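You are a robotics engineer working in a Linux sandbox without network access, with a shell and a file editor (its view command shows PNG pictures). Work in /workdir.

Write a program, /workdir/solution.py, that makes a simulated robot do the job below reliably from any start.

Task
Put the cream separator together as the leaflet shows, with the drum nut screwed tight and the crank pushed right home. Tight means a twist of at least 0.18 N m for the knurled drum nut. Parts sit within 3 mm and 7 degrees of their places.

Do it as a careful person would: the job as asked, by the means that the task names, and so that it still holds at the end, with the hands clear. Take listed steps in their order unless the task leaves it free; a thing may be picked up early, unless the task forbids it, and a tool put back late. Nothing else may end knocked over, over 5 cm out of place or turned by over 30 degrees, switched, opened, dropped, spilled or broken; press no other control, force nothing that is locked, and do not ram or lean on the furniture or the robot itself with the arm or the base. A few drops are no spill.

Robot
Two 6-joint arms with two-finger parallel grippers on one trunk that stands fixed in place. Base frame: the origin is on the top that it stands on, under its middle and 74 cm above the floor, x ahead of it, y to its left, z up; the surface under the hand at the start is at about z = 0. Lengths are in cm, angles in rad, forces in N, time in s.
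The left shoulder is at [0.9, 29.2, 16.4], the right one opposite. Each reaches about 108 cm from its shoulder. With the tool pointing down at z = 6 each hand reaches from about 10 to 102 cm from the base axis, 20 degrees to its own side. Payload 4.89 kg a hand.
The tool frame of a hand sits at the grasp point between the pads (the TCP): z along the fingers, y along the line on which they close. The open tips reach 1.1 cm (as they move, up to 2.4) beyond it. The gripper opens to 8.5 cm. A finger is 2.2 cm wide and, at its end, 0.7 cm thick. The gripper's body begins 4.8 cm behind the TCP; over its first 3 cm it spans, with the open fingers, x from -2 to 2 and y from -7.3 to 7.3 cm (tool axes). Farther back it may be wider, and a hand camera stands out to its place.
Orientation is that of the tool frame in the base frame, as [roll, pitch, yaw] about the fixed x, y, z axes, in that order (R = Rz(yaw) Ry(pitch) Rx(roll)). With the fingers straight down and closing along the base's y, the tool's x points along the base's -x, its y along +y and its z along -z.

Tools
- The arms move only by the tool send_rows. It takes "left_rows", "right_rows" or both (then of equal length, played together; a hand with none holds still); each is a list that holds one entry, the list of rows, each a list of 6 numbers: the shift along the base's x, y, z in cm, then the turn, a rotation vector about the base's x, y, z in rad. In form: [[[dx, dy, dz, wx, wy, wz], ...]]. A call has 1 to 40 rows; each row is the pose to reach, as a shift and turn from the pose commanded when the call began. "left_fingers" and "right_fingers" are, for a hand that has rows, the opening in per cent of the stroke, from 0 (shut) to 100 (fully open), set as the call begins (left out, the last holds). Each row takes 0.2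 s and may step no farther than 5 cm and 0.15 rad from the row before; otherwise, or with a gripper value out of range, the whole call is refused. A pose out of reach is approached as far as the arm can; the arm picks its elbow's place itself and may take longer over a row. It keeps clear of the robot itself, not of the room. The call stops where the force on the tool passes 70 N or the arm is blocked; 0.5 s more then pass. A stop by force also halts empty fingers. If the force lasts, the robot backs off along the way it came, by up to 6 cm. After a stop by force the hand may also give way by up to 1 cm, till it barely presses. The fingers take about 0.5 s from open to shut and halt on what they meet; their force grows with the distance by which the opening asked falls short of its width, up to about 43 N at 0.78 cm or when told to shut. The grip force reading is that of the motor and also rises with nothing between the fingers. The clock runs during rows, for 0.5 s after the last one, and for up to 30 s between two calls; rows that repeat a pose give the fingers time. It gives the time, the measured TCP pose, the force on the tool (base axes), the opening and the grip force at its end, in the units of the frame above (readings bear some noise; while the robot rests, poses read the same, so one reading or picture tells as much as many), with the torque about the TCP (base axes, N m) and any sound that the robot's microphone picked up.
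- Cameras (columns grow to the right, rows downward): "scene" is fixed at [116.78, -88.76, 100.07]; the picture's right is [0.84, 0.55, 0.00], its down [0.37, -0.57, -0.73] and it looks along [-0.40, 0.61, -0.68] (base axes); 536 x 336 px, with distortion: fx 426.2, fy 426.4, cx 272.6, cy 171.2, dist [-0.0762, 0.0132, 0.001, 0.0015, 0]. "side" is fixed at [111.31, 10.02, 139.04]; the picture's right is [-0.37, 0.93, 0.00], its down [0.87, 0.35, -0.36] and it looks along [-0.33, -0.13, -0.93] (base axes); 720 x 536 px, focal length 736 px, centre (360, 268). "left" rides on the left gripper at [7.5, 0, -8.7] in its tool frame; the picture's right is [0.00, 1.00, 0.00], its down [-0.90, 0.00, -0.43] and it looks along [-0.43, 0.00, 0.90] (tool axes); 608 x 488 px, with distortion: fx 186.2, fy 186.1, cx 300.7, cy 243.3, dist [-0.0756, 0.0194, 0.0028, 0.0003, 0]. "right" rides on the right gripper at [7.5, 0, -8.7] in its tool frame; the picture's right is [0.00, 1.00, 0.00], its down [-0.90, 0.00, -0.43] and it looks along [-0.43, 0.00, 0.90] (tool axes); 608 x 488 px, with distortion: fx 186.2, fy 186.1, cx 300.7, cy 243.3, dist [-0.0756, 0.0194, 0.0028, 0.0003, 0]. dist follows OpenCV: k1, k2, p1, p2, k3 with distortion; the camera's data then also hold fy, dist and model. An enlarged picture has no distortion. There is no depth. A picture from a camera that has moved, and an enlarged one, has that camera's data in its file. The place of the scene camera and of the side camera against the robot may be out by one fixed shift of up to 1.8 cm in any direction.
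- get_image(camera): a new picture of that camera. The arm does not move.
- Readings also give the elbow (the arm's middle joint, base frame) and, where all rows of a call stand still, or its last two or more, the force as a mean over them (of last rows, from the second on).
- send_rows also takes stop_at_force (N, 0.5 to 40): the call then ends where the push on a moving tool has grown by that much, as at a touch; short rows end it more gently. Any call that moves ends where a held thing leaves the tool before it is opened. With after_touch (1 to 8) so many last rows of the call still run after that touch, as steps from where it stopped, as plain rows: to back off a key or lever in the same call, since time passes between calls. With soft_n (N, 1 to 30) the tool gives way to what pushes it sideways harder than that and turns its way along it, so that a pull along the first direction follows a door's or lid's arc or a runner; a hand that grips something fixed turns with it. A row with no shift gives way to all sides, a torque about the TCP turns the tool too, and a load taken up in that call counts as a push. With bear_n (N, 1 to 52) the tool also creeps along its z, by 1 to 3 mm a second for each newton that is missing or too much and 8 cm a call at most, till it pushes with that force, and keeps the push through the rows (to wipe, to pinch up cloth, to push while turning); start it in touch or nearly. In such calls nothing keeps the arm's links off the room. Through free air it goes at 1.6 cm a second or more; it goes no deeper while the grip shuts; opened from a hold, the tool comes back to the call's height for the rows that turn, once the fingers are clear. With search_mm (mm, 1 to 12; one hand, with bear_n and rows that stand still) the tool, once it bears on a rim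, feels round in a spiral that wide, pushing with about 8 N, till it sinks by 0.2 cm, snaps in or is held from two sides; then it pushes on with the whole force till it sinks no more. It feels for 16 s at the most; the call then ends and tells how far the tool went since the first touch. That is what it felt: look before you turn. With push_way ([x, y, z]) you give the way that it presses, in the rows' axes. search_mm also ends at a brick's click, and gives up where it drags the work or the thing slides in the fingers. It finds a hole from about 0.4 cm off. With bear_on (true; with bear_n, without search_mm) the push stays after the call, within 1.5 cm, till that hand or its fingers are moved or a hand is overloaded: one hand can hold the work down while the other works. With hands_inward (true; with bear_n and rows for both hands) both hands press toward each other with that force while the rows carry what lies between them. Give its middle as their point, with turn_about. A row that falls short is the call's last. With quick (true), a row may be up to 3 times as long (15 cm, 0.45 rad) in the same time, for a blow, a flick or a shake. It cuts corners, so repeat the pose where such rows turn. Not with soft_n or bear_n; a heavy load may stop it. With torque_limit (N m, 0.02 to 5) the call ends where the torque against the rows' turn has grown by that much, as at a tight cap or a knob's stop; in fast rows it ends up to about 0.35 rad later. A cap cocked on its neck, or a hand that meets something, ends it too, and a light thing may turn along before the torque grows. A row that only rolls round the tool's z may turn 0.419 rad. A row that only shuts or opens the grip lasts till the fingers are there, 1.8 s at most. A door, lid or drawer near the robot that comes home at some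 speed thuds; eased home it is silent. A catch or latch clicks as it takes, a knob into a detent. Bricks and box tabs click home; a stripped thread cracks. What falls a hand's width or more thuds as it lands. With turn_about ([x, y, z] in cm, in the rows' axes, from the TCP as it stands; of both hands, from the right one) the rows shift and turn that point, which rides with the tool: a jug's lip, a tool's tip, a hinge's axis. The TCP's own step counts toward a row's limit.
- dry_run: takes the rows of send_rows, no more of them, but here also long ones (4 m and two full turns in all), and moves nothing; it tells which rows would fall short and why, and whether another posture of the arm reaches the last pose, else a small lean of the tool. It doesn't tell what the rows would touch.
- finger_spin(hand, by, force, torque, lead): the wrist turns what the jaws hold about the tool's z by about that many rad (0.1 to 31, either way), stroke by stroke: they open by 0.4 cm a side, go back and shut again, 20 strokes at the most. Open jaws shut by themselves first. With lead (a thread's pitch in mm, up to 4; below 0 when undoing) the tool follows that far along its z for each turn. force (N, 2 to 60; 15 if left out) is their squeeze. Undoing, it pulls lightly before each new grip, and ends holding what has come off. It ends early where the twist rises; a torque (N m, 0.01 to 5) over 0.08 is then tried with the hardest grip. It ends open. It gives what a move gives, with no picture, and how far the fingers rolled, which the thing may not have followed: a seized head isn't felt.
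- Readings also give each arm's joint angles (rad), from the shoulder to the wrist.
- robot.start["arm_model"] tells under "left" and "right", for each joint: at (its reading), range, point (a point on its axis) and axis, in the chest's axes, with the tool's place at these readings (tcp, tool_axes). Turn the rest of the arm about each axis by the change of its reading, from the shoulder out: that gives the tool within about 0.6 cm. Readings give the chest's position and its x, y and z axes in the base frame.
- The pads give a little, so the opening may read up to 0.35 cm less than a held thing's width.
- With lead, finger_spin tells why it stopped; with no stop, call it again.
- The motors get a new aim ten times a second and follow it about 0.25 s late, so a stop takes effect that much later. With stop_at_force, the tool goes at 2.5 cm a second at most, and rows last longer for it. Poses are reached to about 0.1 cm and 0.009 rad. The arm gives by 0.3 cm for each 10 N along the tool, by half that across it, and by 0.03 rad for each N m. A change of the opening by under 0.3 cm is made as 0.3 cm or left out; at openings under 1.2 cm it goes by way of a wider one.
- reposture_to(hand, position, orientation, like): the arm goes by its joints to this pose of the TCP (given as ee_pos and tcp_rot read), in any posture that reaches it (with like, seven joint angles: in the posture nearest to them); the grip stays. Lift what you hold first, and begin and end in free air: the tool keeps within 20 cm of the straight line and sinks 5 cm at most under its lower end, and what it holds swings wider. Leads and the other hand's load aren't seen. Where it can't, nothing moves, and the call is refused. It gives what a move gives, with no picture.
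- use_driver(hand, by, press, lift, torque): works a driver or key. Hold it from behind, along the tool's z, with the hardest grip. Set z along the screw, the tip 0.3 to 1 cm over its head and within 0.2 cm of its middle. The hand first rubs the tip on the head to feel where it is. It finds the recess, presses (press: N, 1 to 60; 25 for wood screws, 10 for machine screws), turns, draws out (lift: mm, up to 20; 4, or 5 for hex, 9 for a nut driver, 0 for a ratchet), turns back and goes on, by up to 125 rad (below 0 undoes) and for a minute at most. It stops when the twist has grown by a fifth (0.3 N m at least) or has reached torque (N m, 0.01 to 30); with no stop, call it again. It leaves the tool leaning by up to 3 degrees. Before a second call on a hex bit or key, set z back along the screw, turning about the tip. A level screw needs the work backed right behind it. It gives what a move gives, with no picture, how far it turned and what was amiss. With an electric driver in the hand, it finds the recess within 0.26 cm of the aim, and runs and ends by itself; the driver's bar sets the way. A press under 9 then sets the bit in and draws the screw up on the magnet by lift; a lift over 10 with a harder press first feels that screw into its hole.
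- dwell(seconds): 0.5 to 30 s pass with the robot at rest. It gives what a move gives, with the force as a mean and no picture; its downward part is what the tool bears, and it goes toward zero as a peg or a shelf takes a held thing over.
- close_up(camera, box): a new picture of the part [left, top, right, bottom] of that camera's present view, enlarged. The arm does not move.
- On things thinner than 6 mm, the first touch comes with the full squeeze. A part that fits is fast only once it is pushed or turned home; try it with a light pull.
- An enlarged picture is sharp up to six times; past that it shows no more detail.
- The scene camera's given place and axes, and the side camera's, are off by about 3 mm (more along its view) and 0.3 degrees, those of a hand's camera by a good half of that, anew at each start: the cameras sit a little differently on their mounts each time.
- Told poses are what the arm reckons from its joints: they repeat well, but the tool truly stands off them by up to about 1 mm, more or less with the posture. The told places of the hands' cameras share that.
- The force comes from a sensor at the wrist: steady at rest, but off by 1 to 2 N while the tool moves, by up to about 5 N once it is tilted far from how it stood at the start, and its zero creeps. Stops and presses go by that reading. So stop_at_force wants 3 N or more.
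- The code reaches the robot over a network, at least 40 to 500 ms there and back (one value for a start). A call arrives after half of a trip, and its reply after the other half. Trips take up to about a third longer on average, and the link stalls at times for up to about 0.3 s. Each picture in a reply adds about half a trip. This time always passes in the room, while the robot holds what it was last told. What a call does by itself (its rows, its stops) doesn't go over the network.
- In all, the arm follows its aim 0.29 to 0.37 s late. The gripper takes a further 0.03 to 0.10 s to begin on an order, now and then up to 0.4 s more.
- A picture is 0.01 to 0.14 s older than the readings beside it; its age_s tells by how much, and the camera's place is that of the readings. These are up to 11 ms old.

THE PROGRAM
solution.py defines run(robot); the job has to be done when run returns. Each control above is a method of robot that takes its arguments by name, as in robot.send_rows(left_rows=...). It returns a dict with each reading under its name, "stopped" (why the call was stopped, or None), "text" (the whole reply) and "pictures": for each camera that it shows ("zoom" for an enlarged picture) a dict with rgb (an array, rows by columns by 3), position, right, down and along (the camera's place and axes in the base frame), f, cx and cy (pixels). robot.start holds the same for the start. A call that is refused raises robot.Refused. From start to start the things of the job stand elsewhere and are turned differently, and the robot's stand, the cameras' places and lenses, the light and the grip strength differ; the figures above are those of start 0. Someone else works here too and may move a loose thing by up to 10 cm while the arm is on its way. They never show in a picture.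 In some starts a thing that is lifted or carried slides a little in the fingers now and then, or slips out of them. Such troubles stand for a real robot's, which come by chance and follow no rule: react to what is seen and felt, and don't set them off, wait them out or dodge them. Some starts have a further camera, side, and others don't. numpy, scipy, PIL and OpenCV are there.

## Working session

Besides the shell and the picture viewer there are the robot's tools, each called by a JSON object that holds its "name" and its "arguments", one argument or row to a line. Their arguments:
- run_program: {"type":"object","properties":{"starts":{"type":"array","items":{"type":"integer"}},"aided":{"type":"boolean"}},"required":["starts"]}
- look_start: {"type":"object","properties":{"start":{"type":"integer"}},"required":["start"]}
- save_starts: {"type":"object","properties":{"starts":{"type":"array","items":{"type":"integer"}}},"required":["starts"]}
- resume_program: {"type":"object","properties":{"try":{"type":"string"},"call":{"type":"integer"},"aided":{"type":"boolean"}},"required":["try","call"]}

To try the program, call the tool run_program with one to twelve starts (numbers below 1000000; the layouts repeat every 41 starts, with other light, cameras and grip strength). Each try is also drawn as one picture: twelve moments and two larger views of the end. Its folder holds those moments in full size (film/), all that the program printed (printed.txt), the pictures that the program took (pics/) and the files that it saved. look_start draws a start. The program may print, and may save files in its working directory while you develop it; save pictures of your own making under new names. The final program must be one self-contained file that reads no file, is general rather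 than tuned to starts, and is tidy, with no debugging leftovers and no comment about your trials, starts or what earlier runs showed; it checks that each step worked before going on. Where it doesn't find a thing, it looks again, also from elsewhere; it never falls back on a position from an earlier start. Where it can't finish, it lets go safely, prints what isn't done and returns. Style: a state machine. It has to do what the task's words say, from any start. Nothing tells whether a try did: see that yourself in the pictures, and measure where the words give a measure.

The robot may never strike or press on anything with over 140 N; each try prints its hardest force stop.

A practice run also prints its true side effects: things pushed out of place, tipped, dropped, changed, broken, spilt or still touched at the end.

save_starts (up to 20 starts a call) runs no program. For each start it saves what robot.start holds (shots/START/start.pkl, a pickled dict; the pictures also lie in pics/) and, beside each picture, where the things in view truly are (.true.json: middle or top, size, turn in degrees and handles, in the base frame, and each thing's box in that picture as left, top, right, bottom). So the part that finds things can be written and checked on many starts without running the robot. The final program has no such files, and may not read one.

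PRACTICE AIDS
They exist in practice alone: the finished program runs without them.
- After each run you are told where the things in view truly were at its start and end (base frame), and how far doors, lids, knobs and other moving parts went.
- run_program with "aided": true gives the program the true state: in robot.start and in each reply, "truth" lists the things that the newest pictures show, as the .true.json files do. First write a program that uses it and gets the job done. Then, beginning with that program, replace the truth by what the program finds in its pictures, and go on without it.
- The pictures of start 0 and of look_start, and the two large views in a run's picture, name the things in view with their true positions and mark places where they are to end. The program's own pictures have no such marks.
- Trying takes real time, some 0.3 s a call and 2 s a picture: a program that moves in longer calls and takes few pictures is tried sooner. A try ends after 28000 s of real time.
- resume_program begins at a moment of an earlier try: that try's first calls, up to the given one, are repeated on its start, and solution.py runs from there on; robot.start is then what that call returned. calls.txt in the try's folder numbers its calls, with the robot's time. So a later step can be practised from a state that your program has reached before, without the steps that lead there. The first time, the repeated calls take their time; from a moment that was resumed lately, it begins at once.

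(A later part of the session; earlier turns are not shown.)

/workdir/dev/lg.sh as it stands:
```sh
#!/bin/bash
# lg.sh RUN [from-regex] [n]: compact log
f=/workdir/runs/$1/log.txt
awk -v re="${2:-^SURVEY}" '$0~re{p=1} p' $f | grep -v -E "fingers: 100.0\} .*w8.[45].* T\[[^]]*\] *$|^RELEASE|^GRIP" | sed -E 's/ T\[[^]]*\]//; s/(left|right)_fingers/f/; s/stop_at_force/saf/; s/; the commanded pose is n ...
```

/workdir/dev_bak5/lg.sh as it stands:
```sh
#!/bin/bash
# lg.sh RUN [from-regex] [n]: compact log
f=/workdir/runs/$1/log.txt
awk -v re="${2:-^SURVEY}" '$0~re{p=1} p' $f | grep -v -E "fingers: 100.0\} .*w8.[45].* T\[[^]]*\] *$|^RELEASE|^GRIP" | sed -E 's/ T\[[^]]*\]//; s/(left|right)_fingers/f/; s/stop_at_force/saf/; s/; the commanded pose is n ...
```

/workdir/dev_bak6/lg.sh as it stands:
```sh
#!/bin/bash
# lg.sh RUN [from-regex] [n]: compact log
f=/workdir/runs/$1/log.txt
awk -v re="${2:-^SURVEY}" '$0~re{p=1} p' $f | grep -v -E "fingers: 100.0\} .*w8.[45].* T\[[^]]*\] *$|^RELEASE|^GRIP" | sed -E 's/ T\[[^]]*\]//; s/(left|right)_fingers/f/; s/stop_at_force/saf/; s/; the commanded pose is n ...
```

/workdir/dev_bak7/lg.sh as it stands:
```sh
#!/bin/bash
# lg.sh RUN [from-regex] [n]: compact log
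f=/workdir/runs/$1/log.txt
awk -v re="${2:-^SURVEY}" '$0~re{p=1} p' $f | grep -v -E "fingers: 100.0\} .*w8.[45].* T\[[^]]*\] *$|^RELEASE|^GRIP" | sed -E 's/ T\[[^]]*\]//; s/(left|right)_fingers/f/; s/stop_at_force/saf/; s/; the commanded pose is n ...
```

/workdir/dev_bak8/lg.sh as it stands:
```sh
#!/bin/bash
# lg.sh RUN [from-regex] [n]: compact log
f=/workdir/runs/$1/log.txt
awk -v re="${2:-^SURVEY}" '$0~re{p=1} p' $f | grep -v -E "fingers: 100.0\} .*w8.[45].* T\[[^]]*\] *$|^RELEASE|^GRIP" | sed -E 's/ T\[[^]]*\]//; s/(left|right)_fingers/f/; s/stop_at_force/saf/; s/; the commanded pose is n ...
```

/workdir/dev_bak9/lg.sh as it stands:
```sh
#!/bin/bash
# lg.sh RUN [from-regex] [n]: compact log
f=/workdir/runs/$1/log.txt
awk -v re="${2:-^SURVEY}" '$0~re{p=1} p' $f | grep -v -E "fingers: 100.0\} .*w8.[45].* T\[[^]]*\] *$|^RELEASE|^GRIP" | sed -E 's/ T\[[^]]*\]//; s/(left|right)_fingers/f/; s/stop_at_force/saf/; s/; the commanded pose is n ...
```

View /workdir/runs/046_start79/film.png

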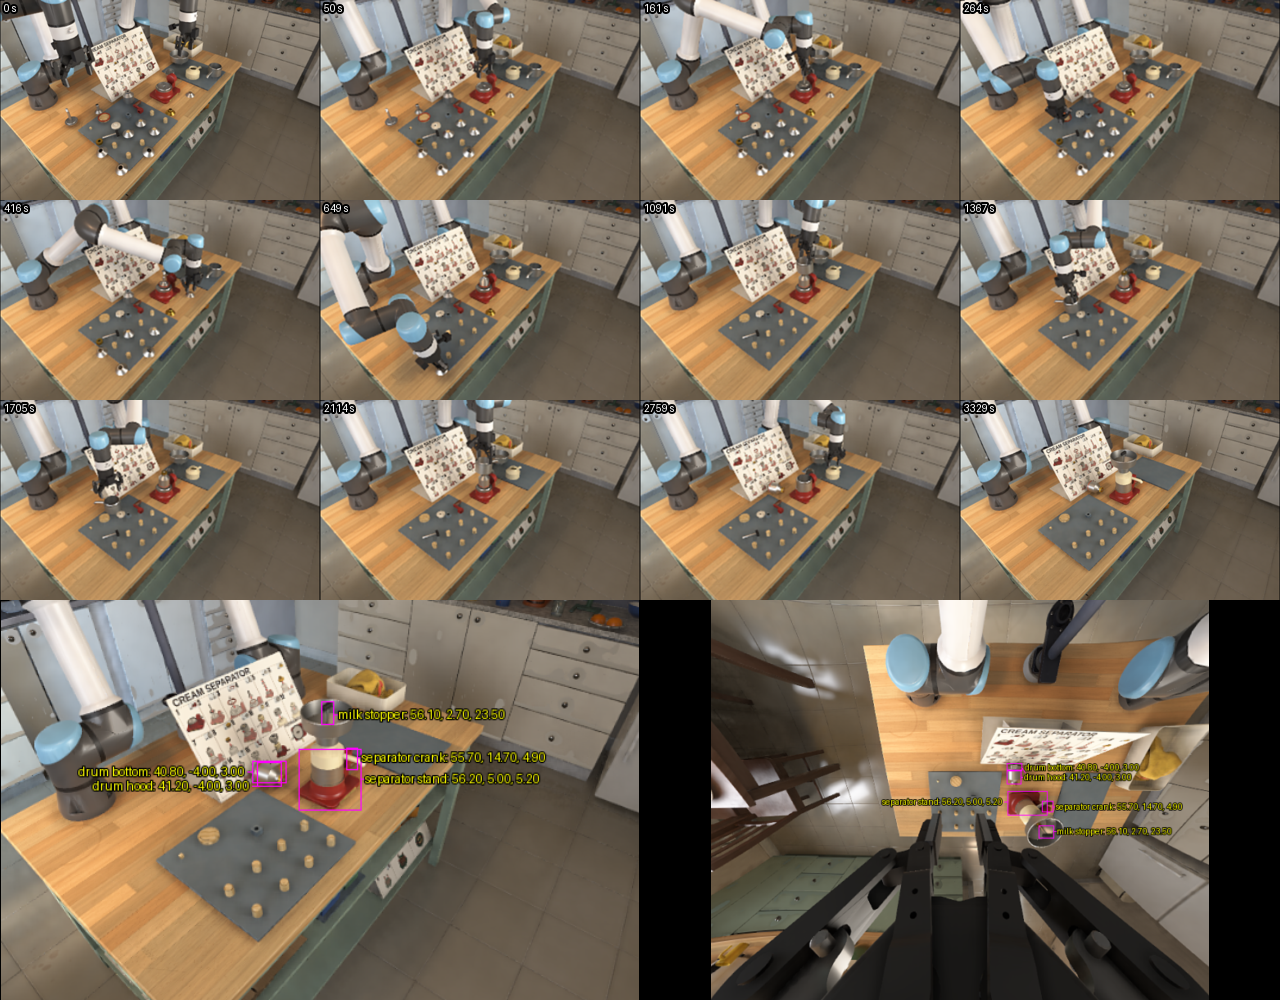

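```bash
cd /workdir/dev; W=230 ./lg.sh 046_start79 "^CARRY steel spout left t=1054" 400 | grep -v " fit \|onlook" | head -110
```

```text
CARRY steel spout left t=1054 c366
 plan left cost 0.25 lean 9 [55.96,3.63,12.25] j [0.4,0.4,1.7,2.1,1.4,1.4] cpu 0.3
AIM steel spout left t=1059 c367
INSERT steel spout left t=1059 c370
 c371  {saf: 4.0} -> [55.87,3.57,13.91] w8.00 F[0.5,-1.1,-0.5] load [55.83,3.34,7.5] y-74 t0.2 
 c372  {bear_n: 8.0,search_mm: 3.0} -> [55.77,4.15,13.42] w8.00 F[-0.4,-0.9,7.0] load [55.66,3.96,7.01] y-70 t1.0 the left tool went since the first touch: [-0.15,0.56,-0.2]
 c373  {saf: 6.0} -> [55.77,4.13,13.48] w8.00 F[0.4,-0.5,0.4] load [55.74,3.9,7.07] y-73 t0.1 
steel spout: it doesn't go on
AIM steel spout left t=1090 c374
INSERT steel spout left t=1090 c377
 c378  {saf: 4.0} -> [56.17,3.68,14.17] w7.95 F[0.7,-0.9,-1.2] load [55.99,3.34,7.82] y-74 t0.3 
 c379  {bear_n: 8.0,search_mm: 3.0} -> [55.8,3.98,13.51] w7.95 F[0.5,1.0,6.8] load [55.57,3.76,7.15] y-70 t1.7 the left tool went since the first touch: [-0.3,0.28,-0.17]
 c380  {saf: 6.0} -> [55.71,4.01,13.53] w7.95 F[0.3,-0.6,0.8] load [55.44,3.75,7.18] y-71 t1.5 
steel spout: it doesn't go on
SET_DOWN steel spout left t=1122 c381
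 c384  {saf: 3.0} -> [43.73,-17.69,7.41] w7.95 F[0.8,-1.1,1.2] load [43.58,-18.02,1.07] y-60 t0.4 
 c385  {f: 100.0} -> [43.73,-17.69,7.4] w8.51 F[0.7,-1.1,1.0] load [43.58,-18.02,1.06] y-60 t0.4 
steel spout: put down to be taken anew
INSPECT steel spout left t=1136 c386
steel spout: it isn't in its place
CHOOSE steel spout left t=1150 c393
 plan left cost 0.38 lean 0 [43.6,-18.05,7.36] j [0.8,0.6,1.4,2.1,1.6,-1.0] cpu 0.9
APPROACH steel spout left t=1150 c393
 plan left cost 0.39 lean 1 [43.67,-17.89,7.26] j [0.8,0.6,1.4,2.1,1.6,0.7] cpu 14.0
 c399  {saf: 4.0} -> [43.6,-17.93,7.22] w8.51 F[0.1,-0.5,0.2]  
 c400  {f: 0.0} -> [43.61,-17.93,7.27] w8.00 F[0.0,-0.4,0.5]  
CARRY steel spout left t=1195 c401
 plan left cost 0.37 lean 0 [55.91,3.4,12.15] j [0.4,0.4,1.7,2.1,1.6,0.2] cpu 1.0
AIM steel spout left t=1203 c403
INSERT steel spout left t=1203 c406
 c407  {saf: 4.0} -> [55.96,3.37,13.47] w8.00 F[-0.1,-1.8,0.4] load [55.99,3.35,6.98] y-74 t0.2 
 c408  {bear_n: 8.0,search_mm: 3.0} -> [55.38,2.91,13.01] w8.00 F[-2.3,-1.0,6.6] load [55.46,2.89,6.52] y-70 t0.6 the left tool went since the first touch: [-0.57,-0.44,-0.47]
 c409  {saf: 6.0} -> [55.34,2.98,13.06] w8.00 F[1.2,-0.5,-0.5] load [55.33,2.98,6.57] y-72 t0.3 
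steel spout: it doesn't go on
AIM steel spout left t=1235 c410
INSERT steel spout left t=1235 c413
 c414  {saf: 4.0} -> [56.16,3.43,13.76] w8.00 F[-0.5,-0.8,-1.0] load [56.02,3.39,7.54] y-74 t0.1 
 c415  {bear_n: 8.0,search_mm: 3.0} -> [56.22,3.49,13.34] w8.00 F[-1.1,-1.2,6.6] load [56.03,3.68,7.12] y-70 t2.3 the left tool went since the first touch: [0.05,0.1,-0.28]
 c416  {saf: 6.0} -> [56.07,3.42,13.42] w7.95 F[-0.1,-0.8,0.2] load [55.88,3.49,7.2] y-72 t1.3 
steel spout: it doesn't go on
AIM steel spout left t=1266 c417
INSERT steel spout left t=1266 c420
 c421  {saf: 4.0} -> [56.0,3.45,13.88] w7.95 F[-0.2,-1.8,0.2] load [55.95,3.4,7.65] y-74 t0.2 
 c422  {bear_n: 8.0,search_mm: 3.0} -> [55.96,3.49,13.27] w7.95 F[-1.4,-1.1,7.0] load [55.79,3.87,7.05] y-70 t4.2 the left tool went since the first touch: [-0.06,0.05,-0.51]
 c423  {saf: 6.0} -> [55.77,3.56,13.4] w7.95 F[-0.2,-1.7,0.9] load [55.61,3.73,7.17] y-73 t2.2 
steel spout: it doesn't go on
SET_DOWN steel spout left t=1297 c424
 c427  {saf: 3.0} -> [42.48,-22.2,8.16] w7.95 F[0.0,-0.6,0.3] load [42.51,-22.26,1.91] y30 t0.3 
 c428  {f: 100.0} -> [42.4,-22.25,8.17] w8.51 F[-0.2,0.1,-0.7] load [42.43,-22.29,1.92] y30 t0.3 
steel spout: put down to be taken anew
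INSPECT steel spout left t=1311 c429
steel spout: it isn't in its place
CHOOSE steel spout left t=1325 c436
 plan left cost 0.45 lean 0 [42.48,-22.25,8.2] j [0.9,0.7,1.3,2.0,1.6,0.6] cpu 0.8
APPROACH steel spout left t=1325 c436
 plan left cost 0.61 lean 1 [41.78,-22.26,7.21] j [0.9,0.7,1.3,2.0,1.6,-2.3] cpu 14.3
 c443  {saf: 4.0} -> [41.8,-22.27,7.23] w8.51 F[-0.5,0.1,-0.7]  
 c444  {f: 0.0} -> [41.8,-22.27,7.26] w8.00 F[-0.6,0.1,-0.4]  
CARRY steel spout left t=1377 c445
 plan left cost 0.64 lean 0 [55.93,3.34,12.25] j [0.4,0.4,1.6,2.1,1.6,1.8] cpu 1.2
AIM steel spout left t=1392 c448
INSERT steel spout left t=1392 c451
 c452  {saf: 4.0} -> [55.98,3.57,13.41] w8.00 F[0.2,0.3,0.3] load [55.95,3.35,7.06] y-74 t0.2 
 c453  {bear_n: 8.0,search_mm: 3.0} -> [55.85,4.11,13.23] w8.00 F[-0.4,0.7,7.3] load [55.66,3.89,6.88] y-70 t1.4 the left tool went since the first touch: [-0.16,0.54,-0.19]
 c454  {saf: 6.0} -> [55.73,4.01,13.28] w8.00 F[0.4,0.1,0.3] load [55.61,3.8,6.93] y-74 t0.6 
steel spout: it doesn't go on
AIM steel spout left t=1423 c455
INSERT steel spout left t=1423 c458
 c459  {saf: 4.0} -> [56.07,3.66,13.82] w8.00 F[-0.1,-0.2,-1.7] load [55.97,3.45,7.55] y-75 t0.4 
 c460  {bear_n: 8.0,search_mm: 3.0} -> [55.66,4.27,13.28] w8.00 F[-0.5,1.0,6.1] load [55.53,4.18,7.01] y-70 t1.6 the left tool went since the first touch: [-0.43,0.65,-0.18]
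 c461  {saf: 6.0} -> [55.67,4.28,13.39] w7.95 F[-2.1,-1.7,1.7] load [55.6,4.06,7.12] y-74 t0.4 
steel spout: it doesn't go on
AIM steel spout left t=1448 c462
INSERT steel spout left t=1448 c465
 c466  {saf: 4.0} -> [56.05,3.7,13.85] w7.95 F[0.1,-0.4,-1.3] load [55.99,3.39,7.45] y-75 t0.3 
 c467  {bear_n: 8.0,search_mm: 3.0} -> [55.18,4.32,13.1] w7.95 F[-1.2,0.1,6.5] load [55.1,3.9,6.71] y-71 t0.8 the left tool went since the first touch: [-0.85,0.65,-0.4]
 c468  {saf: 6.0} -> [55.16,4.37,13.13] w7.95 F[-2.0,-1.7,0.7] load [55.02,4.04,6.73] y-74 t0.8 
steel spout: it doesn't go on
SET_DOWN steel spout left t=1479 c469
 c473  {saf: 3.0} -> [42.09,-22.32,7.26] w7.95 F[-0.1,0.4,-0.1] load [42.51,-22.39,1.02] y30 t0.1 
 c474  {f: 100.0} -> [42.08,-22.33,7.26] w8.51 F[-0.0,0.2,-0.2] load [42.5,-22.4,1.02] y30 t0.1 
steel spout: put down to be taken anew
INSPECT steel spout left t=1498 c475
steel spout: it isn't in its place
CHOOSE steel spout left t=1519 c483
 plan left cost 0.45 lean 0 [42.5,-22.4,7.3] j [0.9,0.7,1.3,2.0,1.6,0.6] cpu 0.6
APPROACH steel spout left t=1519 c483
 plan left cost 0.60 lean 1 [42.27,-22.35,7.22] j [0.9,0.7,1.3,2.0,1.6,-2.3] cpu 9.5
 c490  {saf: 4.0} -> [42.26,-22.4,7.28] w8.51 F[-0.7,0.0,0.4]  
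 c491  {f: 0.0} -> [42.25,-22.4,7.3] w7.95 F[-0.8,0.0,0.3]  
CARRY steel spout left t=1563 c492
 plan left cost 0.62 lean 0 [55.87,3.44,12.21] j [0.4,0.4,1.7,2.1,1.6,1.8] cpu 0.8
AIM steel spout left t=1577 c495
INSERT steel spout left t=1577 c498
 c499  {saf: 4.0} -> [56.03,3.67,13.42] w7.95 F[-0.3,0.3,0.0] load [55.91,3.39,7.04] y-75 t0.2 
 c500  {bear_n: 8.0,search_mm: 3.0} -> [55.25,4.3,13.22] w7.95 F[-0.2,1.1,6.3] load [55.19,3.98,6.84] y-75 t0.5 the left tool went since the first touch: [-0.79,0.62,-0.18]
 c501  {saf: 6.0} -> [55.27,4.31,13.17] w7.95 F[2.2,-2.6,-1.0] load [55.19,4.01,6.79] y-75 t0.2 
steel spout: it doesn't go on
AIM steel spout left t=1598 c502
INSERT steel spout left t=1598 c505
 c506  {saf: 4.0} -> [56.04,3.6,13.45] w7.95 F[-0.4,-0.6,-0.7] load [55.95,3.33,7.08] y-74 t0.0 
 c507  {bear_n: 8.0,search_mm: 3.0} -> [56.32,4.16,13.26] w7.95 F[-0.4,0.5,6.7] load [56.11,3.94,6.89] y-71 t1.3 the left tool went since the first touch: [0.31,0.51,-0.08]
 c508  {saf: 6.0} -> [56.33,4.11,13.3] w7.95 F[-0.9,-1.2,0.8] load [56.19,3.86,6.93] y-74 t0.4 
steel spout: it doesn't go on
AIM steel spout left t=1629 c509
INSERT steel spout left t=1629 c512
 c513  {saf: 4.0} -> [56.16,3.76,13.81] w7.95 F[-0.8,0.2,-1.6] load [56.06,3.39,7.56] y-74 t0.1 
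 c514  {bear_n: 8.0,search_mm: 3.0} -> [55.86,3.16,12.79] w7.95 F[-1.7,-0.4,5.5] load [55.7,3.0,6.53] y-70 t2.0 the left tool went since the first touch: [-0.32,-0.55,-0.78] | stopped in row 5 (left hand): it sank and bears again,
 c515  {saf: 6.0} -> [55.68,3.13,12.9] w7.95 F[-0.7,-0.2,-1.5] load [55.51,2.84,6.65] y-72 t1.0 
steel spout: it doesn't go on
```

```bash
cd /workdir/dev; sed -n '/    def aim/,/    def slide_on/p' h_job.py; grep -n "steel_spout\|cream_spout" b_table.py b_parts.py | cut -c1-260
```

```text
    def aim(self):
        """Looks at the part and the machine, and sets the part right before its place."""
        hand, step, machine = self.hand, self.step, self.machine
        top = machine.points[np.linalg.norm(machine.points - hand.load.p, axis=1) < 16]
        if not self.follow_machine([hand.look(top, 0.5)], (hand.held.shape, hand.load)):
            return State.FIND_STAND
        seen = self.see_load(self.onlook(hand.load.p - 2 * self.way, (hand.held.shape, hand.load)))
        if not self.holds() or not seen:
            return self.lost()
        seat = machine.pose @ step.seat.shifted(step.way * self.drop)
        spin = heading(seat.R.T @ hand.load.R[:, 0])
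        spin -= wrap(spin, step.part.period) if step.part.period else 0.0
        goal = seat @ Pose(R=turn(Z * spin)) @ hand.hold.inv()
        if np.linalg.norm(rotvec_of(goal.R @ self.plan.tool.R.T)) > 0.15:
            return State.CARRY
        self.plan.tool = goal
        return State.INSERT

    def short(self):
        """How far the held part is from where it is to be let go."""
        return float((self.hand.load.p - (self.plan.tool @ self.hand.hold).p) @ self.way)

    def insert(self):
        """Lowers the part by feel, and presses it home."""
        hand, step, way = self.hand, self.step, self.way
        goal = self.plan.tool.shifted(-way * 0.25)
        hand.creep(goal, way, [step.mouth - self.drop + 0.25])
        if not self.holds():
            return self.lost(in_the_air=False)
        if step.part is drum and 0.3 < self.short() < 1.6:
            self.turn_onto_spindle()
        elif self.short() > 0.3:
            hand.bear(-way, 8, search_mm=3)
            if self.short() > 0.3 and self.holds():
                hand.creep(goal.shifted(hand.pose.p - goal.p - way * ((hand.pose.p - goal.p) @ way)), way, force=6.0)
            elif step.seat.p[2] > SHAFT_TOP:  # feeling round drags the loose parts under it aside
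                hand.move(hand.pose.shifted(0.7 * (goal.p - hand.pose.p) * [1, 1, 0]), step=0.3)
        if not self.holds():
            return self.lost(in_the_air=False)
        if self.short() > 0.3:
            hand.move(hand.pose.shifted(way * (step.travel - self.drop - self.short())), step=1.5)
            if not self.holds():
                return self.lost(in_the_air=False)
            self.misses += 1
            print(f"{step.part.name}: it doesn't go on")
            return State.AIM if self.misses < 3 else State.SET_DOWN
        if step.press:
            hand.bear(-way, step.press)
        return {nut: State.TIGHTEN, crank: State.SLIDE_ON}.get(step.part, State.RELEASE)

    def slide_on(self):
b_table.py:94:steel_spout = Part("steel spout", STEEL_SPOUT, rights=50, period=FULL, cored=True, grips=[
b_table.py:96:cream_spout = Part("cream spout", CREAM_SPOUT, rights=50, period=FULL, cored=True, grips=[
b_table.py:144:    Step(steel_spout, Z * 5.9, 10.5, 0.7, yaw=195, press=8),
b_table.py:145:    Step(cream_spout, Z * 11.0, 5.4, 0.7, yaw=280, press=8),
```

```bash
cd /workdir/dev; ls /workdir/runs/046_start79/pics | sed -n '1,2p;' ; grep -n "^3[4-7][0-9]\|^ *3[4-7][0-9]" /workdir/runs/046_start79/calls.txt | cut -c1-160 | head -40; ls /workdir/runs/046_start79/o1[45]*; grep -n "^STAND\|^STEEL_SPOUT\|^DRUM\|^HOOD\|^SHAFT_TOP" -A5 b_parts.py | cut -c1-200 | head -60
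```

```text
000_left.json
000_left.png
340:340 971.9 s send_rows
341:341 973.8 s send_rows
342:342 974.0 s close_up
343:343 974.8 s close_up
344:344 981.4 s send_rows
345:345 987.2 s send_rows
346:346 987.5 s close_up
347:347 993.3 s send_rows
348:348 993.5 s close_up
349:349 1008.7 s send_rows
350:350 1011.1 s send_rows
351:351 1013.8 s send_rows
352:352 1015.5 s send_rows
353:353 1017.6 s send_rows
354:354 1024.9 s send_rows
355:355 1026.9 s send_rows
356:356 1031.8 s send_rows
357:357 1032.1 s close_up
358:358 1032.7 s close_up
359:359 1033.3 s close_up
360:360 1041.2 s send_rows
361:361 1049.3 s send_rows
362:362 1051.0 s send_rows
363:363 1053.9 s send_rows
364:364 1054.2 s close_up
365:365 1054.8 s close_up
366:366 1055.4 s close_up
367:367 1059.3 s send_rows
368:368 1059.5 s close_up
369:369 1060.2 s close_up
370:370 1060.8 s close_up
371:371 1068.5 s send_rows
372:372 1086.1 s send_rows
373:373 1087.7 s send_rows
374:374 1090.5 s send_rows
375:375 1090.8 s close_up
376:376 1091.4 s close_up
377:377 1092.0 s close_up
378:378 1099.9 s send_rows
379:379 1117.6 s send_rows
/workdir/runs/046_start79/o140_check_drum_nut.jpg
/workdir/runs/046_start79/o141_check_drum_nut.jpg
/workdir/runs/046_start79/o142_check_machine.jpg
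/workdir/runs/046_start79/o143_check_machine.jpg
/workdir/runs/046_start79/o144_approach_steel_spout.jpg
/workdir/runs/046_start79/o145_approach_steel_spout.jpg
/workdir/runs/046_start79/o146_approach_steel_spout.jpg
/workdir/runs/046_start79/o147_approach_steel_spout.jpg
/workdir/runs/046_start79/o148_aim_machine.jpg
/workdir/runs/046_start79/o149_aim_steel_spout.jpg
/workdir/runs/046_start79/o150_aim_steel_spout.jpg
/workdir/runs/046_start79/o151_aim_steel_spout.jpg
/workdir/runs/046_start79/o152_aim_steel_spout.jpg
/workdir/runs/046_start79/o153_aim_steel_spout.jpg
/workdir/runs/046_start79/o154_aim_steel_spout.jpg
/workdir/runs/046_start79/o155_aim_steel_spout.jpg
/workdir/runs/046_start79/o156_aim_machine.jpg
/workdir/runs/046_start79/o157_aim_steel_spout.jpg
/workdir/runs/046_start79/o158_aim_steel_spout.jpg
/workdir/runs/046_start79/o159_aim_steel_spout.jpg
49:STAND = Shape(
50-    Lathe([(4.6, 1.4), (4.6, 5.0), (4.65, 5.0), (4.65, SEAT_LEVEL), (3.98, SEAT_LEVEL), (3.98, 6.3), (3.82, 6.5),
51-           (3.68, 6.5), (3.68, SEAT_LEVEL), (0, SEAT_LEVEL)], plain=(0, 1)),
52-    Block((-0.5, -0.5, SEAT_LEVEL), (0.5, 0.5, 6.7)),
53-    Block((8.6, -0.5, SHAFT_LEVEL - 0.5), (SHAFT_END, 0.5, SHAFT_LEVEL + 0.5)),
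54-    Lathe([(0, 5.6), (2.8, 5.9), (2.8, 8.4), (0, 8.8)], Pose((0, 0, SHAFT_LEVEL), ALONG_X)),
--
57:DRUM = Shape(
58-    Lathe([(0, 1.5), (3.1, 1.5), (3.1, 1.8), (2.47, 1.8), (2.47, 2.02), (2.3, 2.2), (0.6, 2.2), (0.6, 9.62),
59-           (0.48, 9.8), (0, 9.8)]),
60-    Block((-1.27, -1.27, 0), (1.27, 1.27, 1.5)))
61-SEAL = Shape(Lathe([(2.54, 0), (3.05, 0), (3.05, 0.4), (2.54, 0.4), (2.54, 0)]))
62-DISTRIBUTOR = Shape(Lathe([(0.76, 0), (2.15, 0), (2.15, 0.08), (0.97, 1.2), (0.85, 1.2), (0.85, 4.5), (0.77, 4.6),
--
68:HOOD = Shape(Lathe([(2.83, 0), (3, 0), (3, 4), (1.5, 5.5), (1.5, 6.3), (0.65, 6.3), (0.65, 6.15), (2.73, 3.9),
69-                    (2.73, 0.15), (2.83, 0)], plain=(7,)))
70-NUT = Shape(Lathe([(0.63, 0), (1.5, 0), (1.5, 1.0), (1.45, 1.1), (0.63, 1.1), (0.63, 0)], plain=(2,)))
71:STEEL_SPOUT = Shape(
72-    Lathe([(4.11, 0), (4.3, 0), (4.3, 5), (3.95, 5), (3.95, 5.6), (3.79, 5.8), (3.65, 5.8), (3.65, 5), (4.01, 4.7),
73-           (4.01, 0.15), (4.11, 0)], plain=(8,)),
74-    rod((4.2, 0, 3.5), (9.15, 0, 2.95), 0.65), rod((9.15, 0, 2.95), (10, 0, 2), 0.65))
75-CREAM_SPOUT = Shape(
76-    Lathe([(4.11, 0), (4.3, 0), (4.3, 3.55), (2.42, 4.85), (2.42, 5.92), (2.18, 5.92), (2.06, 5.77), (2.06, 4.85),
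```

```bash
cd /workdir/dev; W=230 ./lg.sh 046_start79 "^INSERT steel spout left t=1629" 300 | grep -v " fit \|onlook" | sed -n '5,75p'; sed -n '/^c361 /,+1p' /workdir/runs/046_start79/log.txt; grep -h "c361 \|c372 " /workdir/runs/046_start79/log.txt | cut -c1-900
```

```text
steel spout: it doesn't go on
SET_DOWN steel spout left t=1650 c516
 c520  {saf: 3.0} -> [42.07,-22.31,7.23] w7.95 F[-1.0,0.7,0.3] load [42.41,-22.35,0.96] y30 t0.2 
 c521  {f: 100.0} -> [42.07,-22.32,7.23] w8.51 F[-1.1,0.7,0.1] load [42.41,-22.36,0.96] y30 t0.2 
steel spout: put down to be taken anew
INSPECT steel spout left t=1669 c522
steel spout: it isn't in its place
CHOOSE steel spout left t=1690 c530
 plan left cost 0.45 lean 0 [42.43,-22.37,7.25] j [0.9,0.7,1.3,2.0,1.6,0.6] cpu 0.6
APPROACH steel spout left t=1690 c530
 plan left cost 0.62 lean 1 [42.33,-22.45,7.21] j [0.9,0.7,1.3,2.0,1.6,-2.3] cpu 11.0
 c537  {saf: 4.0} -> [42.34,-22.43,7.26] w8.51 F[-0.2,0.0,-0.4]  
 c538  {f: 0.0} -> [42.34,-22.43,7.29] w8.00 F[-0.5,0.3,1.4]  
CARRY steel spout left t=1735 c539
 plan left cost 0.62 lean 0 [55.99,3.41,12.23] j [0.4,0.4,1.6,2.1,1.6,1.8] cpu 1.0
AIM steel spout left t=1750 c542
INSERT steel spout left t=1750 c545
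 c546  {saf: 4.0} -> [55.98,3.61,13.44] w8.00 F[0.2,-0.6,0.3] load [55.9,3.35,7.05] y-74 t0.2 
 c547  {bear_n: 8.0,search_mm: 3.0} -> [55.97,3.96,13.29] w7.95 F[-1.2,0.7,6.4] load [55.9,3.7,6.9] y-70 t0.1 the left tool went since the first touch: [-0.01,0.36,-0.15]
 c548  {saf: 6.0} -> [55.91,3.98,13.32] w7.95 F[0.6,-0.6,0.5] load [55.83,3.71,6.93] y-74 t0.2 
steel spout: it doesn't go on
AIM steel spout left t=1780 c549
INSERT steel spout left t=1780 c552
 c553  {saf: 4.0} -> [56.14,3.68,13.78] w7.95 F[-1.0,0.1,-1.5] load [56.05,3.38,7.52] y-75 t0.2 
 c554  {bear_n: 8.0,search_mm: 3.0} -> [55.66,4.48,13.43] w7.95 F[-0.6,0.2,6.4] load [55.63,4.08,7.18] y-71 t1.0 the left tool went since the first touch: [-0.45,0.82,0.0]
 c555  {saf: 6.0} -> [55.69,4.48,13.46] w7.95 F[-0.4,-1.6,-0.3] load [55.59,4.13,7.2] y-73 t0.4 
steel spout: it doesn't go on
AIM steel spout left t=1804 c556
INSERT steel spout left t=1804 c559
 c560  {saf: 4.0} -> [56.07,3.79,13.8] w7.95 F[-0.6,-1.0,-0.8] load [55.89,3.42,7.37] y-75 t0.1 
 c561  {bear_n: 8.0,search_mm: 3.0} -> [55.88,3.38,13.02] w7.95 F[-2.2,-0.5,5.5] load [55.57,3.05,6.59] y-71 t1.6 the left tool went since the first touch: [-0.2,-0.37,-0.59] | stopped in row 5 (left hand): it sank and bears again
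 c562  {saf: 6.0} -> [55.78,3.28,13.14] w7.95 F[-3.8,-1.3,1.7] load [55.58,2.92,6.71] y-74 t0.4 
steel spout: it doesn't go on
SET_DOWN steel spout left t=1823 c563
 c567  {saf: 3.0} -> [42.04,-22.16,7.31] w7.95 F[-1.4,0.6,1.0] load [42.51,-22.24,1.0] y30 t0.1 
 c568  {f: 100.0} -> [42.03,-22.16,7.3] w8.51 F[-1.2,0.3,0.4] load [42.5,-22.24,0.99] y30 t0.1 
steel spout: put down to be taken anew
INSPECT steel spout left t=1843 c569
steel spout: it isn't in its place
CHOOSE steel spout left t=1864 c577
 plan left cost 0.45 lean 0 [42.5,-22.24,7.29] j [0.9,0.7,1.3,2.0,1.6,0.6] cpu 0.8
APPROACH steel spout left t=1864 c577
 plan left cost 0.62 lean 1 [42.39,-22.31,7.2] j [0.9,0.7,1.3,2.0,1.6,-2.3] cpu 11.5
 c584  {saf: 4.0} -> [42.37,-22.28,7.19] w8.51 F[-0.8,-0.6,0.4]  
 c585  {f: 0.0} -> [42.37,-22.27,7.22] w7.95 F[-0.7,-0.3,0.8]  
CARRY steel spout left t=1912 c586
 plan left cost 0.68 lean 0 [55.95,3.44,12.17] j [0.4,0.4,1.7,2.1,1.6,1.7] cpu 0.9
AIM steel spout left t=1926 c589
INSERT steel spout left t=1926 c592
 c593  {saf: 4.0} -> [55.99,3.62,13.46] w7.95 F[-0.7,0.5,-0.7] load [55.9,3.41,7.12] y-75 t0.3 
 c594  {bear_n: 8.0,search_mm: 3.0} -> [55.64,3.75,13.07] w7.95 F[-2.1,0.2,6.9] load [55.5,3.49,6.73] y-70 t0.6 the left tool went since the first touch: [-0.35,0.15,-0.3]
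 c595  {saf: 6.0} -> [55.56,3.66,13.1] w7.95 F[0.4,1.1,-0.3] load [55.43,3.42,6.76] y-72 t0.4 
steel spout: it doesn't go on
AIM steel spout left t=1957 c596
INSERT steel spout left t=1957 c599
 c600  {saf: 4.0} -> [56.07,3.64,13.91] w7.95 F[-0.5,0.5,-0.9] load [55.96,3.33,7.66] y-74 t0.2 
 c601  {bear_n: 8.0,search_mm: 3.0} -> [55.88,4.17,13.33] w7.95 F[-0.7,1.2,6.6] load [55.81,4.03,7.08] y-70 t1.5 the left tool went since the first touch: [-0.18,0.57,-0.16]
 c602  {saf: 6.0} -> [55.84,4.13,13.38] w7.95 F[-0.7,-0.1,1.8] load [55.73,3.85,7.13] y-74 t0.2 
steel spout: it doesn't go on
AIM steel spout left t=1988 c603
INSERT steel spout left t=1988 c606
 c607  {saf: 4.0} -> [56.17,3.78,14.1] w7.95 F[-0.4,0.6,-0.7] load [55.95,3.36,7.82] y-74 t0.4 
 c608  {bear_n: 8.0,search_mm: 3.0} -> [55.48,4.27,13.33] w7.95 F[-1.3,0.9,6.8] load [55.22,4.12,7.04] y-73 t2.3 the left tool went since the first touch: [-0.67,0.56,-0.41]
 c609  {saf: 6.0} -> [55.4,4.35,13.4] w7.95 F[1.5,-1.4,-0.1] load [55.23,4.04,7.11] y-74 t0.7 
steel spout: it doesn't go on
SET_DOWN steel spout left t=2013 c610
 c614  {saf: 3.0} -> [42.06,-22.21,7.27] w7.95 F[-1.0,0.9,1.0] load [42.47,-22.32,1.0] y30 t0.3 
 c615  {f: 100.0} -> [42.05,-22.21,7.27] w8.51 F[-1.0,0.8,0.4] load [42.46,-22.32,1.0] y30 t0.3 
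steel spout: put down to be taken anew
INSPECT steel spout left t=2032 c616
steel spout: it isn't in its place
    c361  {bear_n: 8.0, search_mm: 3.0} -> [55.8, 3.75, 13.52] w8.00 F[0.5, 0.7, 7.8] T[0.12, 0.02, 0.03] load [55.97, 3.63, 7.07] y-71 t1.2 the left tool went since the first touch: [-0.1, 0.17, 0.06] | stopped in row 5 (left hand): it sank and bears again, or is held from two sides; the commanded pose is now the measured one
    c372  {bear_n: 8.0, search_mm: 3.0} -> [55.77, 4.15, 13.42] w8.00 F[-0.4, -0.9, 7.0] T[0.29, 0.38, 0.14] load [55.66, 3.96, 7.01] y-70 t1.0 the left tool went since the first touch: [-0.15, 0.56, -0.2]
```

```bash
cd /workdir/dev; ls /workdir/runs/046_start79/pics | grep "^3[4-9].*png" | tr '\n' ' '; ls /workdir/runs/046_start79/film; R=/workdir/runs/046_start79; python3 ut.py /tmp/a.png 3 0.75 $R/pics/342_zoom.png $R/pics/343_zoom.png $R/pics/357_zoom.png $R/pics/358_zoom.png $R/pics/364_zoom.png $R/pics/365_zoom.png
```

```text
341_zoom.png 342_zoom.png 344_zoom.png 352_zoom.png 353_zoom.png 354_zoom.png 359_zoom.png 360_zoom.png 363_zoom.png 370_zoom.png 371_zoom.png 372_zoom.png 389_zoom.png 390_zoom.png 394_zoom.png 396_zoom.png 00_0s.png
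01_50s.png
02_161s.png
03_264s.png
04_416s.png
05_649s.png
06_1091s.png
07_1367s.png
08_1705s.png
09_2114s.png
10_2759s.png
11_3329s.png[ WARN:0@0.013] global loadsave.cpp:275 findDecoder imread_('/workdir/runs/046_start79/pics/343_zoom.png'): can't open/read file: check file path/integrity
Traceback (most recent call last):
  File "/workdir/dev/ut.py", line 19, in <module>
    i=cv2.imread(f); i=cv2.resize(i,None,fx=sc,fy=sc,interpolation=cv2.INTER_AREA if sc<1 else cv2.INTER_CUBIC)
                       ~~~~~~~~~~^^^^^^^^^^^^^^^^^^^^^^^^^^^^^^^^^^^^^^^^^^^^^^^^^^^^^^^^^^^^^^^^^^^^^^^^^^^^^^
cv2.error: OpenCV(4.12.0) /io/opencv/modules/imgproc/src/resize.cpp:4208: error: (-215:Assertion failed) !ssize.empty() in function 'resize'
```

```bash
cd /workdir/dev; R=/workdir/runs/046_start79; python3 ut.py /tmp/a.png 1 0.9 $R/o139_*.jpg $R/o149_*.jpg $R/o157_*.jpg; python3 -c "
import cv2;print(cv2.imread('/tmp/a.png').shape)"
```

```text
(897, 482, 3)
```

View /tmp/a.png

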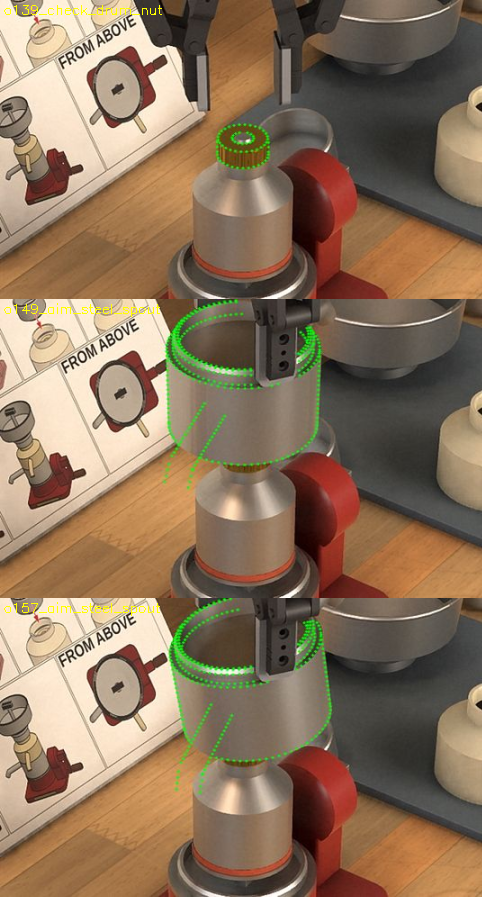

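```bash
cd /workdir/dev; R=/workdir/runs/046_start79; grep -n "steel" $R/log.txt | head -8 | cut -c1-400; ls $R/*.pkl $R/*.jpg | grep -v "/o[0-9]"; python3 ut.py /tmp/a.png 2 1.0 $R/o144_*.jpg $R/o146_*.jpg; cat f_find.py | sed -n 1,200p
```

```text
23:   stand [55.98, 3.54, -0.0] y91 t0.0 0.39; leaflet [38.01, 2.04, 0.04] y0 t0.0 0.32; mat [56.93, 34.46, 0.06] y-0 t0.0 0.35; tray [44.34, -29.97, 0.05] y0 t0.0 0.41; tub [32.94, 57.26, 0.03] y-0 t0.0 0.13; pedestal [44.34, -29.97, 0.05] y0 t0.0 1.00; seal [44.35, -30.02, 1.71] y-0 t2.3 0.74; hood [44.06, -12.4, 0.84] y-0 t0.3 0.73; cone disc [61.19, -21.6, 1.61] y0 t0.5 0.69; drum nut [54.27, 
484:CHOOSE steel spout right t=974 c343
486:APPROACH steel spout left t=981 c344
488:      fit steel spout s0.54 n498 d[0.13, -0.11, 0.12] -> [68.85, 39.89, 1.02] y97 t0.1  #144
489:      fit steel spout s0.25 n469 d[0.05, -0.04, 0.02] -> [68.83, 39.9, 0.82] y97 t0.0  #145
490:      fit steel spout s0.44 n981 d[-0.06, 0.03, -0.06] -> [68.79, 39.92, 0.96] y98 t0.5  #146
491:      fit steel spout s0.44 n977 d[-0.06, 0.03, -0.07] -> [68.79, 39.92, 0.96] y98 t0.6  #147
493:GRIP steel spout left t=993 c348
/workdir/runs/046_start79/found.pkl
/workdir/runs/046_start79/loc01.pkl
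/workdir/runs/046_start79/loc02.pkl
/workdir/runs/046_start79/loc03.pkl
/workdir/runs/046_start79/loc04.pkl


# ----------------------------------------------------------------- finding

CELL = 0.28  # the step of the search over the bench
BINS = 12  # edge directions told apart
LEVELS = (0.0, 0.8, 1.7)  # of the bench, the tray and the pegs' shoulders
FLAT = (tray, mat, pedestal)  # what parts lie on at the start
AROUND = np.array([[-1, -1], [1, 1]])  # the corners of a square
ANY_WAY = (0.4, 0.4, 0.4, 0.15, 0.15, 0.15)  # how far the pose of a loose thing is in doubt


class TopView(View):
    """Pictures taken from one place, joined into one that looks straight down. scale holds at this height."""

    def __init__(self, views, height=0.0, area=None, scale=14.0):
        eye = views[0].eye
        if area is None:
            area = np.vstack([view.on_plane(view.size * [[0, 0], [0, 1], [1, 0], [1, 1]], height)[:, :2] for view in views])
        low, high = np.maximum(area.min(axis=0), eye[:2] - 42), np.minimum(area.max(axis=0), eye[:2] + 42)
        size = tuple((np.maximum(high - low, 2)[::-1] * scale).astype(int).tolist())
        total, weights = np.zeros(size[::-1] + (3,), np.float32), np.zeros(size[::-1], np.float32)
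        for view in views:
            lens = np.array([[view.f, 0, view.centre[0]], [0, view.f, view.centre[1]], [0, 0, 1]])
            warp = lens @ view.camera.R.T @ np.c_[Y / scale, X / scale, np.r_[low, height] - view.eye]
            inner = cv2.distanceTransform(np.pad(view.known[1:-1, 1:-1], 1).astype(np.uint8), cv2.DIST_C, 3)
            weight = cv2.warpPerspective(np.minimum(inner, 30) ** 2, warp, size, flags=cv2.WARP_INVERSE_MAP | cv2.INTER_LINEAR)
            blur = 0.35 * view.scale(np.r_[(low + high) / 2, height]) / scale - 0.5
            total += weight[..., None] * cv2.warpPerspective(
                cv2.GaussianBlur(view.rgb, (0, 0), max(blur, 0.01)), warp, size,
                flags=cv2.WARP_INVERSE_MAP | cv2.INTER_CUBIC, borderMode=cv2.BORDER_REPLICATE)
            weights += weight
        rgb = (total / np.maximum(weights, 1e-6)[..., None]).astype(np.uint8)
        cx, cy = (eye[:2] - low)[::-1] * scale + PIXEL_MIDDLE
        super().__init__(dict(rgb=rgb, position=eye, right=Y, along=-Z, f=scale * (eye[2] - height), cx=cx, cy=cy),
                         known=weights > 9)
        self.blinds = views[0].blinds

    def evidence(self):
        """For each direction, how clear the nearest edge is (0 to 254); 255 where the picture shows nothing."""
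        gx, gy = (cv2.Sobel(self.tone, cv2.CV_32F, *order, scale=1 / 8) for order in ((1, 0), (0, 1)))
        stretch, shear = (gx * gx - gy * gy).sum(2), 2 * (gx * gy).sum(2)
        del gx, gy
        angle, size = 0.5 * np.arctan2(shear, stretch), np.sqrt(np.hypot(stretch, shear))
        rows, columns = np.indices(size.shape, np.float32)
        strength = np.maximum(size - 1.5 * self.grain, 0)
        for side in (-1, 1):
            strength *= size >= cv2.remap(size, columns + side * np.cos(angle), rows + side * np.sin(angle), cv2.INTER_LINEAR)
        clear = strength / (strength + 3 * self.grain)
        maps = np.empty((BINS, *size.shape), np.uint8)
        for k in range(BINS):
            aligned = clear * np.exp(-0.5 * (wrap(angle - k * np.pi / BINS, np.pi) / 0.22) ** 2)
            maps[k] = 254 * cv2.blur(cv2.dilate(aligned, np.ones((5, 5))), (3, 3))
        maps[:, cv2.erode(np.pad(self.known[1:-1, 1:-1], 1).astype(np.uint8), np.ones((9, 9))) == 0] = 255
        return maps

    def without(self, things):
        """This picture, less what these things cover; for the leaflet that takes in its easel."""
        rest, known = copy.copy(self), self.known.astype(np.uint8)
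        for thing in things:
            solids = [thing.pose(piece.place(piece.skin(1.0))) for piece in thing.shape.pieces]
            if thing.part is leaflet:
                solids = [np.vstack([solids[0] * [1, 1, top] + 1.5 * side * Y for top in (0, 1) for side in (-1, 1)])]
            for solid in solids:
                cv2.fillConvexPoly(known, cv2.convexHull(self.project(solid).astype(np.int32)), 0)
        rest.known = known > 0
        rest.__dict__.pop("evidence", None)
        return rest

    def unexplained(self, things):
        """This picture, less the edges of these things; what lies on them still shows."""
        rest = self.without([thing for thing in things if thing.part in (leaflet, tub)])
        marks = np.zeros(rest.evidence.shape, np.uint8)
        for thing in things:
            points, ways = thing.shape.edges(thing.pose, self.eye, 0.25)
            world, ways = thing.pose(points), ways @ thing.pose.R.T
            bins = self.bins(world, ways)
            for along in (-0.3, 0, 0.3):
                pixels = self.project(world + along * ways)
                inside = self.shows(pixels, 0)
                for other in (-1, 0, 1):
                    marks[((bins[inside] + other) % BINS, *pixels[inside].astype(int).T[::-1])] = 255
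        for evidence, mark in zip(rest.evidence, marks):
            evidence |= cv2.dilate(mark, np.ones((9, 9)))
        return rest

    def bins(self, points, ways):
        """The number of each edge's direction in the picture."""
        along = self.project(points + 0.01 * ways) - self.project(points)
        return np.round(np.arctan2(-along[:, 0], along[:, 1]) * BINS / np.pi).astype(int) % BINS

    def scores(self, shape, pose, xs, ys):
        """How well the shape's edges show with it shifted to each x and y; NaN where too much of it is out of view."""
        pose = Pose([xs.mean(), ys.mean(), pose.p[2]], pose.R)
        points, ways = shape.edges(pose, self.eye, max(shape.radius / 14, 0.3))
        keep = np.linspace(0, len(points) - 1, min(len(points), 160 if shape.radius > 15 else 90)).astype(int)
        world = pose(points[keep])
        bins = self.bins(world, ways[keep] @ pose.R.T)
        gain = self.f / (self.eye[2] - world[:, 2:])
        rows = self.centre[1] + gain * (world[:, :1] + xs - pose.p[0] - self.eye[0])
        columns = self.centre[0] + gain * (world[:, 1:2] + ys - pose.p[1] - self.eye[1])
        rows = np.clip(rows + 0.5, 0, self.size[1] - 1).astype(np.int32) + (bins[:, None] * self.size[1]).astype(np.int32)
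        columns = np.clip(columns + 0.5, 0, self.size[0] - 1).astype(np.int32)
        values = self.evidence.take((rows * np.int32(self.size[0]))[:, :, None] + columns[:, None, :])
        blind = (values == 255).sum(axis=0, dtype=np.int32)
        total, count = values.sum(axis=0, dtype=np.int32) - 255 * blind, len(keep) - blind
        return np.where(count > (0.3 if shape.radius > 15 else 0.55) * len(keep), total / 254 / (count + 0.1 * blind + 1e-9), np.nan)


def resting(shape, R, level=0.0):
    """The pose with these axes whose lowest point is at this level."""
    return Pose(Z * (level - (shape.hull @ R[2]).min()), R)


def turns(part, tilts, rolls=(0.0,)):
    """The turns in which to look for a part that is rolled about its axis and tilted by these angles."""
    found = []
    for tilt in tilts:
        lying = abs(np.sin(tilt)) > 0.1
        period = FULL if lying else 0 if part.core else part.period
        for R in [turn(X * tilt) @ turn(Z * roll) for roll in rolls[:None if lying else 1]]:
            reach = np.linalg.norm(((part.shape.hull - part.shape.middle) @ R.T)[:, :2], axis=1).max()
            count = int(np.clip(period * reach / 0.6, 1, 36))
            found += [turn(Z * period * k / count) @ R for k in range(count)]
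    return found


def any_turn(part):
    """Turns that take in every way in which a part may lie."""
    tilts = np.linspace(0, np.pi, 9)[:5 if part in REVERSIBLE else 9]
    return turns(part, tilts, np.arange(0, part.period - 0.01, np.pi / 4) if part.period and not part.core else (0.0,))


def scan(part, views, area, axes, levels):
    """The likeliest poses of a part in an area (two corners), with one of these axes and levels, best first."""
    shape, peaks = part.core or part.shape, []
    xs, ys = (np.arange(low, high, CELL) for low, high in zip(*area))
    tiles = [(i, j) for i in np.array_split(np.arange(len(xs)), len(xs) // 90 + 1)
             for j in np.array_split(np.arange(len(ys)), len(ys) // 90 + 1)]
    for R in axes:
        pose, maps = resting(shape, R, np.mean(levels)), []
        for view in views:
            maps.append(np.full((len(xs), len(ys)), np.nan, np.float32))
            for i, j in tiles:
                maps[-1][np.ix_(i, j)] = view.scores(shape, pose, xs[i], ys[j])
        middle = pose(shape.middle)
        for level in levels:
            shifted, rise = [], level - np.mean(levels)
            for view, scores in zip(views, maps):
                gain = rise / (view.eye[2] - middle[2] - rise)
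                shift = gain * (np.array([xs[0], ys[0]]) + middle[:2] - view.eye[:2]) / CELL
                warp = np.array([[1 + gain, 0, shift[1]], [0, 1 + gain, shift[0]]])
                shifted.append(cv2.warpAffine(scores, warp, scores.shape[::-1], borderValue=np.nan,
                                              flags=cv2.INTER_NEAREST | cv2.WARP_INVERSE_MAP))
            joint = np.nansum(shifted, axis=0) / (np.isfinite(shifted).sum(axis=0) + 0.15).astype(np.float32)
            i, j = np.nonzero((joint >= cv2.dilate(joint, np.ones((7, 7)))) & (joint > 0.15))
            for k in np.argsort(-joint[i, j])[:3 * part.count + 4]:
                peaks.append((joint[i[k], j[k]], pose.shifted([xs[i[k]], ys[j[k]], rise])))
    found = []
    for score, pose in sorted(peaks, key=lambda peak: -peak[0]):
        if all(np.linalg.norm((pose(shape.middle) - other(shape.middle))[:2]) > 1.2 or (pose.axis @ other.axis) < 0.8
               or (part.period and not part.core and abs(pose.R[:, 0] @ other.R[:, 0]) < 0.8) for other in found):
            found.append(pose)
            if len(found) >= 2 * part.count + 8:
                break
    return found


def colour_fits(part, pose, views):
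    """Whether the pictures show the part's colour where it would stand."""
    samples, usual = [], [view.rgb[::8, ::8].max(axis=2)[view.known[::8, ::8]] for view in views]
    for view in views:
        points = pose(part.shape.points[::max(len(part.shape.points) // 250, 1)])
        seen = ~part.shape.hides(pose, points + 0.05 * unit(view.eye - points), view.eye)
        pixels = view.project(points[seen] * 0.9 + 0.1 * pose(part.shape.middle))
        pixels = pixels[view.shows(pixels)]
        if len(pixels):
            samples.append(view.sample(view.rgb, pixels).reshape(-1, 3))
    if not samples:
        return False
    r, g, b = np.vstack(samples).T + 6.0
    red, yellow = np.median((r - g) / r), np.median((g - b) / g)
    brassy = max(yellow, np.median(((g - b) / g)[g <= max(g.min(), 245)]))  # less the glare
    plain, shade = red < 0.3 and yellow < 0.36, np.quantile(r, 0.3) / np.median(np.concatenate(usual))
    return {"plain": plain, "dark": plain and shade < 0.8, "brass": brassy > 0.4, "red": red > 0.3 and red > yellow,
            "any": True}[part.colour]


def stands_out(shape, pose, views):
    """How much less warm in colour (0 to 1) a fixture's outline is than the wooden bench beside it."""
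    inner, outer, reach = [], [], np.ones((21, 21))
    for view in views:
        mask = cv2.fillConvexPoly(np.zeros(view.known.shape, np.uint8), cv2.convexHull(view.project(pose(shape.hull)).astype(np.int32)), 1)
        for found, ring in ((inner, mask > cv2.erode(mask, reach)), (outer, mask < cv2.dilate(mask, reach))):
            r, _, b = view.rgb[ring & view.known].T + 6.0
            found += list((r - b) / (r + b))
    return float(np.clip((np.mean(outer) - np.mean(inner)) / 0.25, 0, 1)) if inner and outer else 0.0
```

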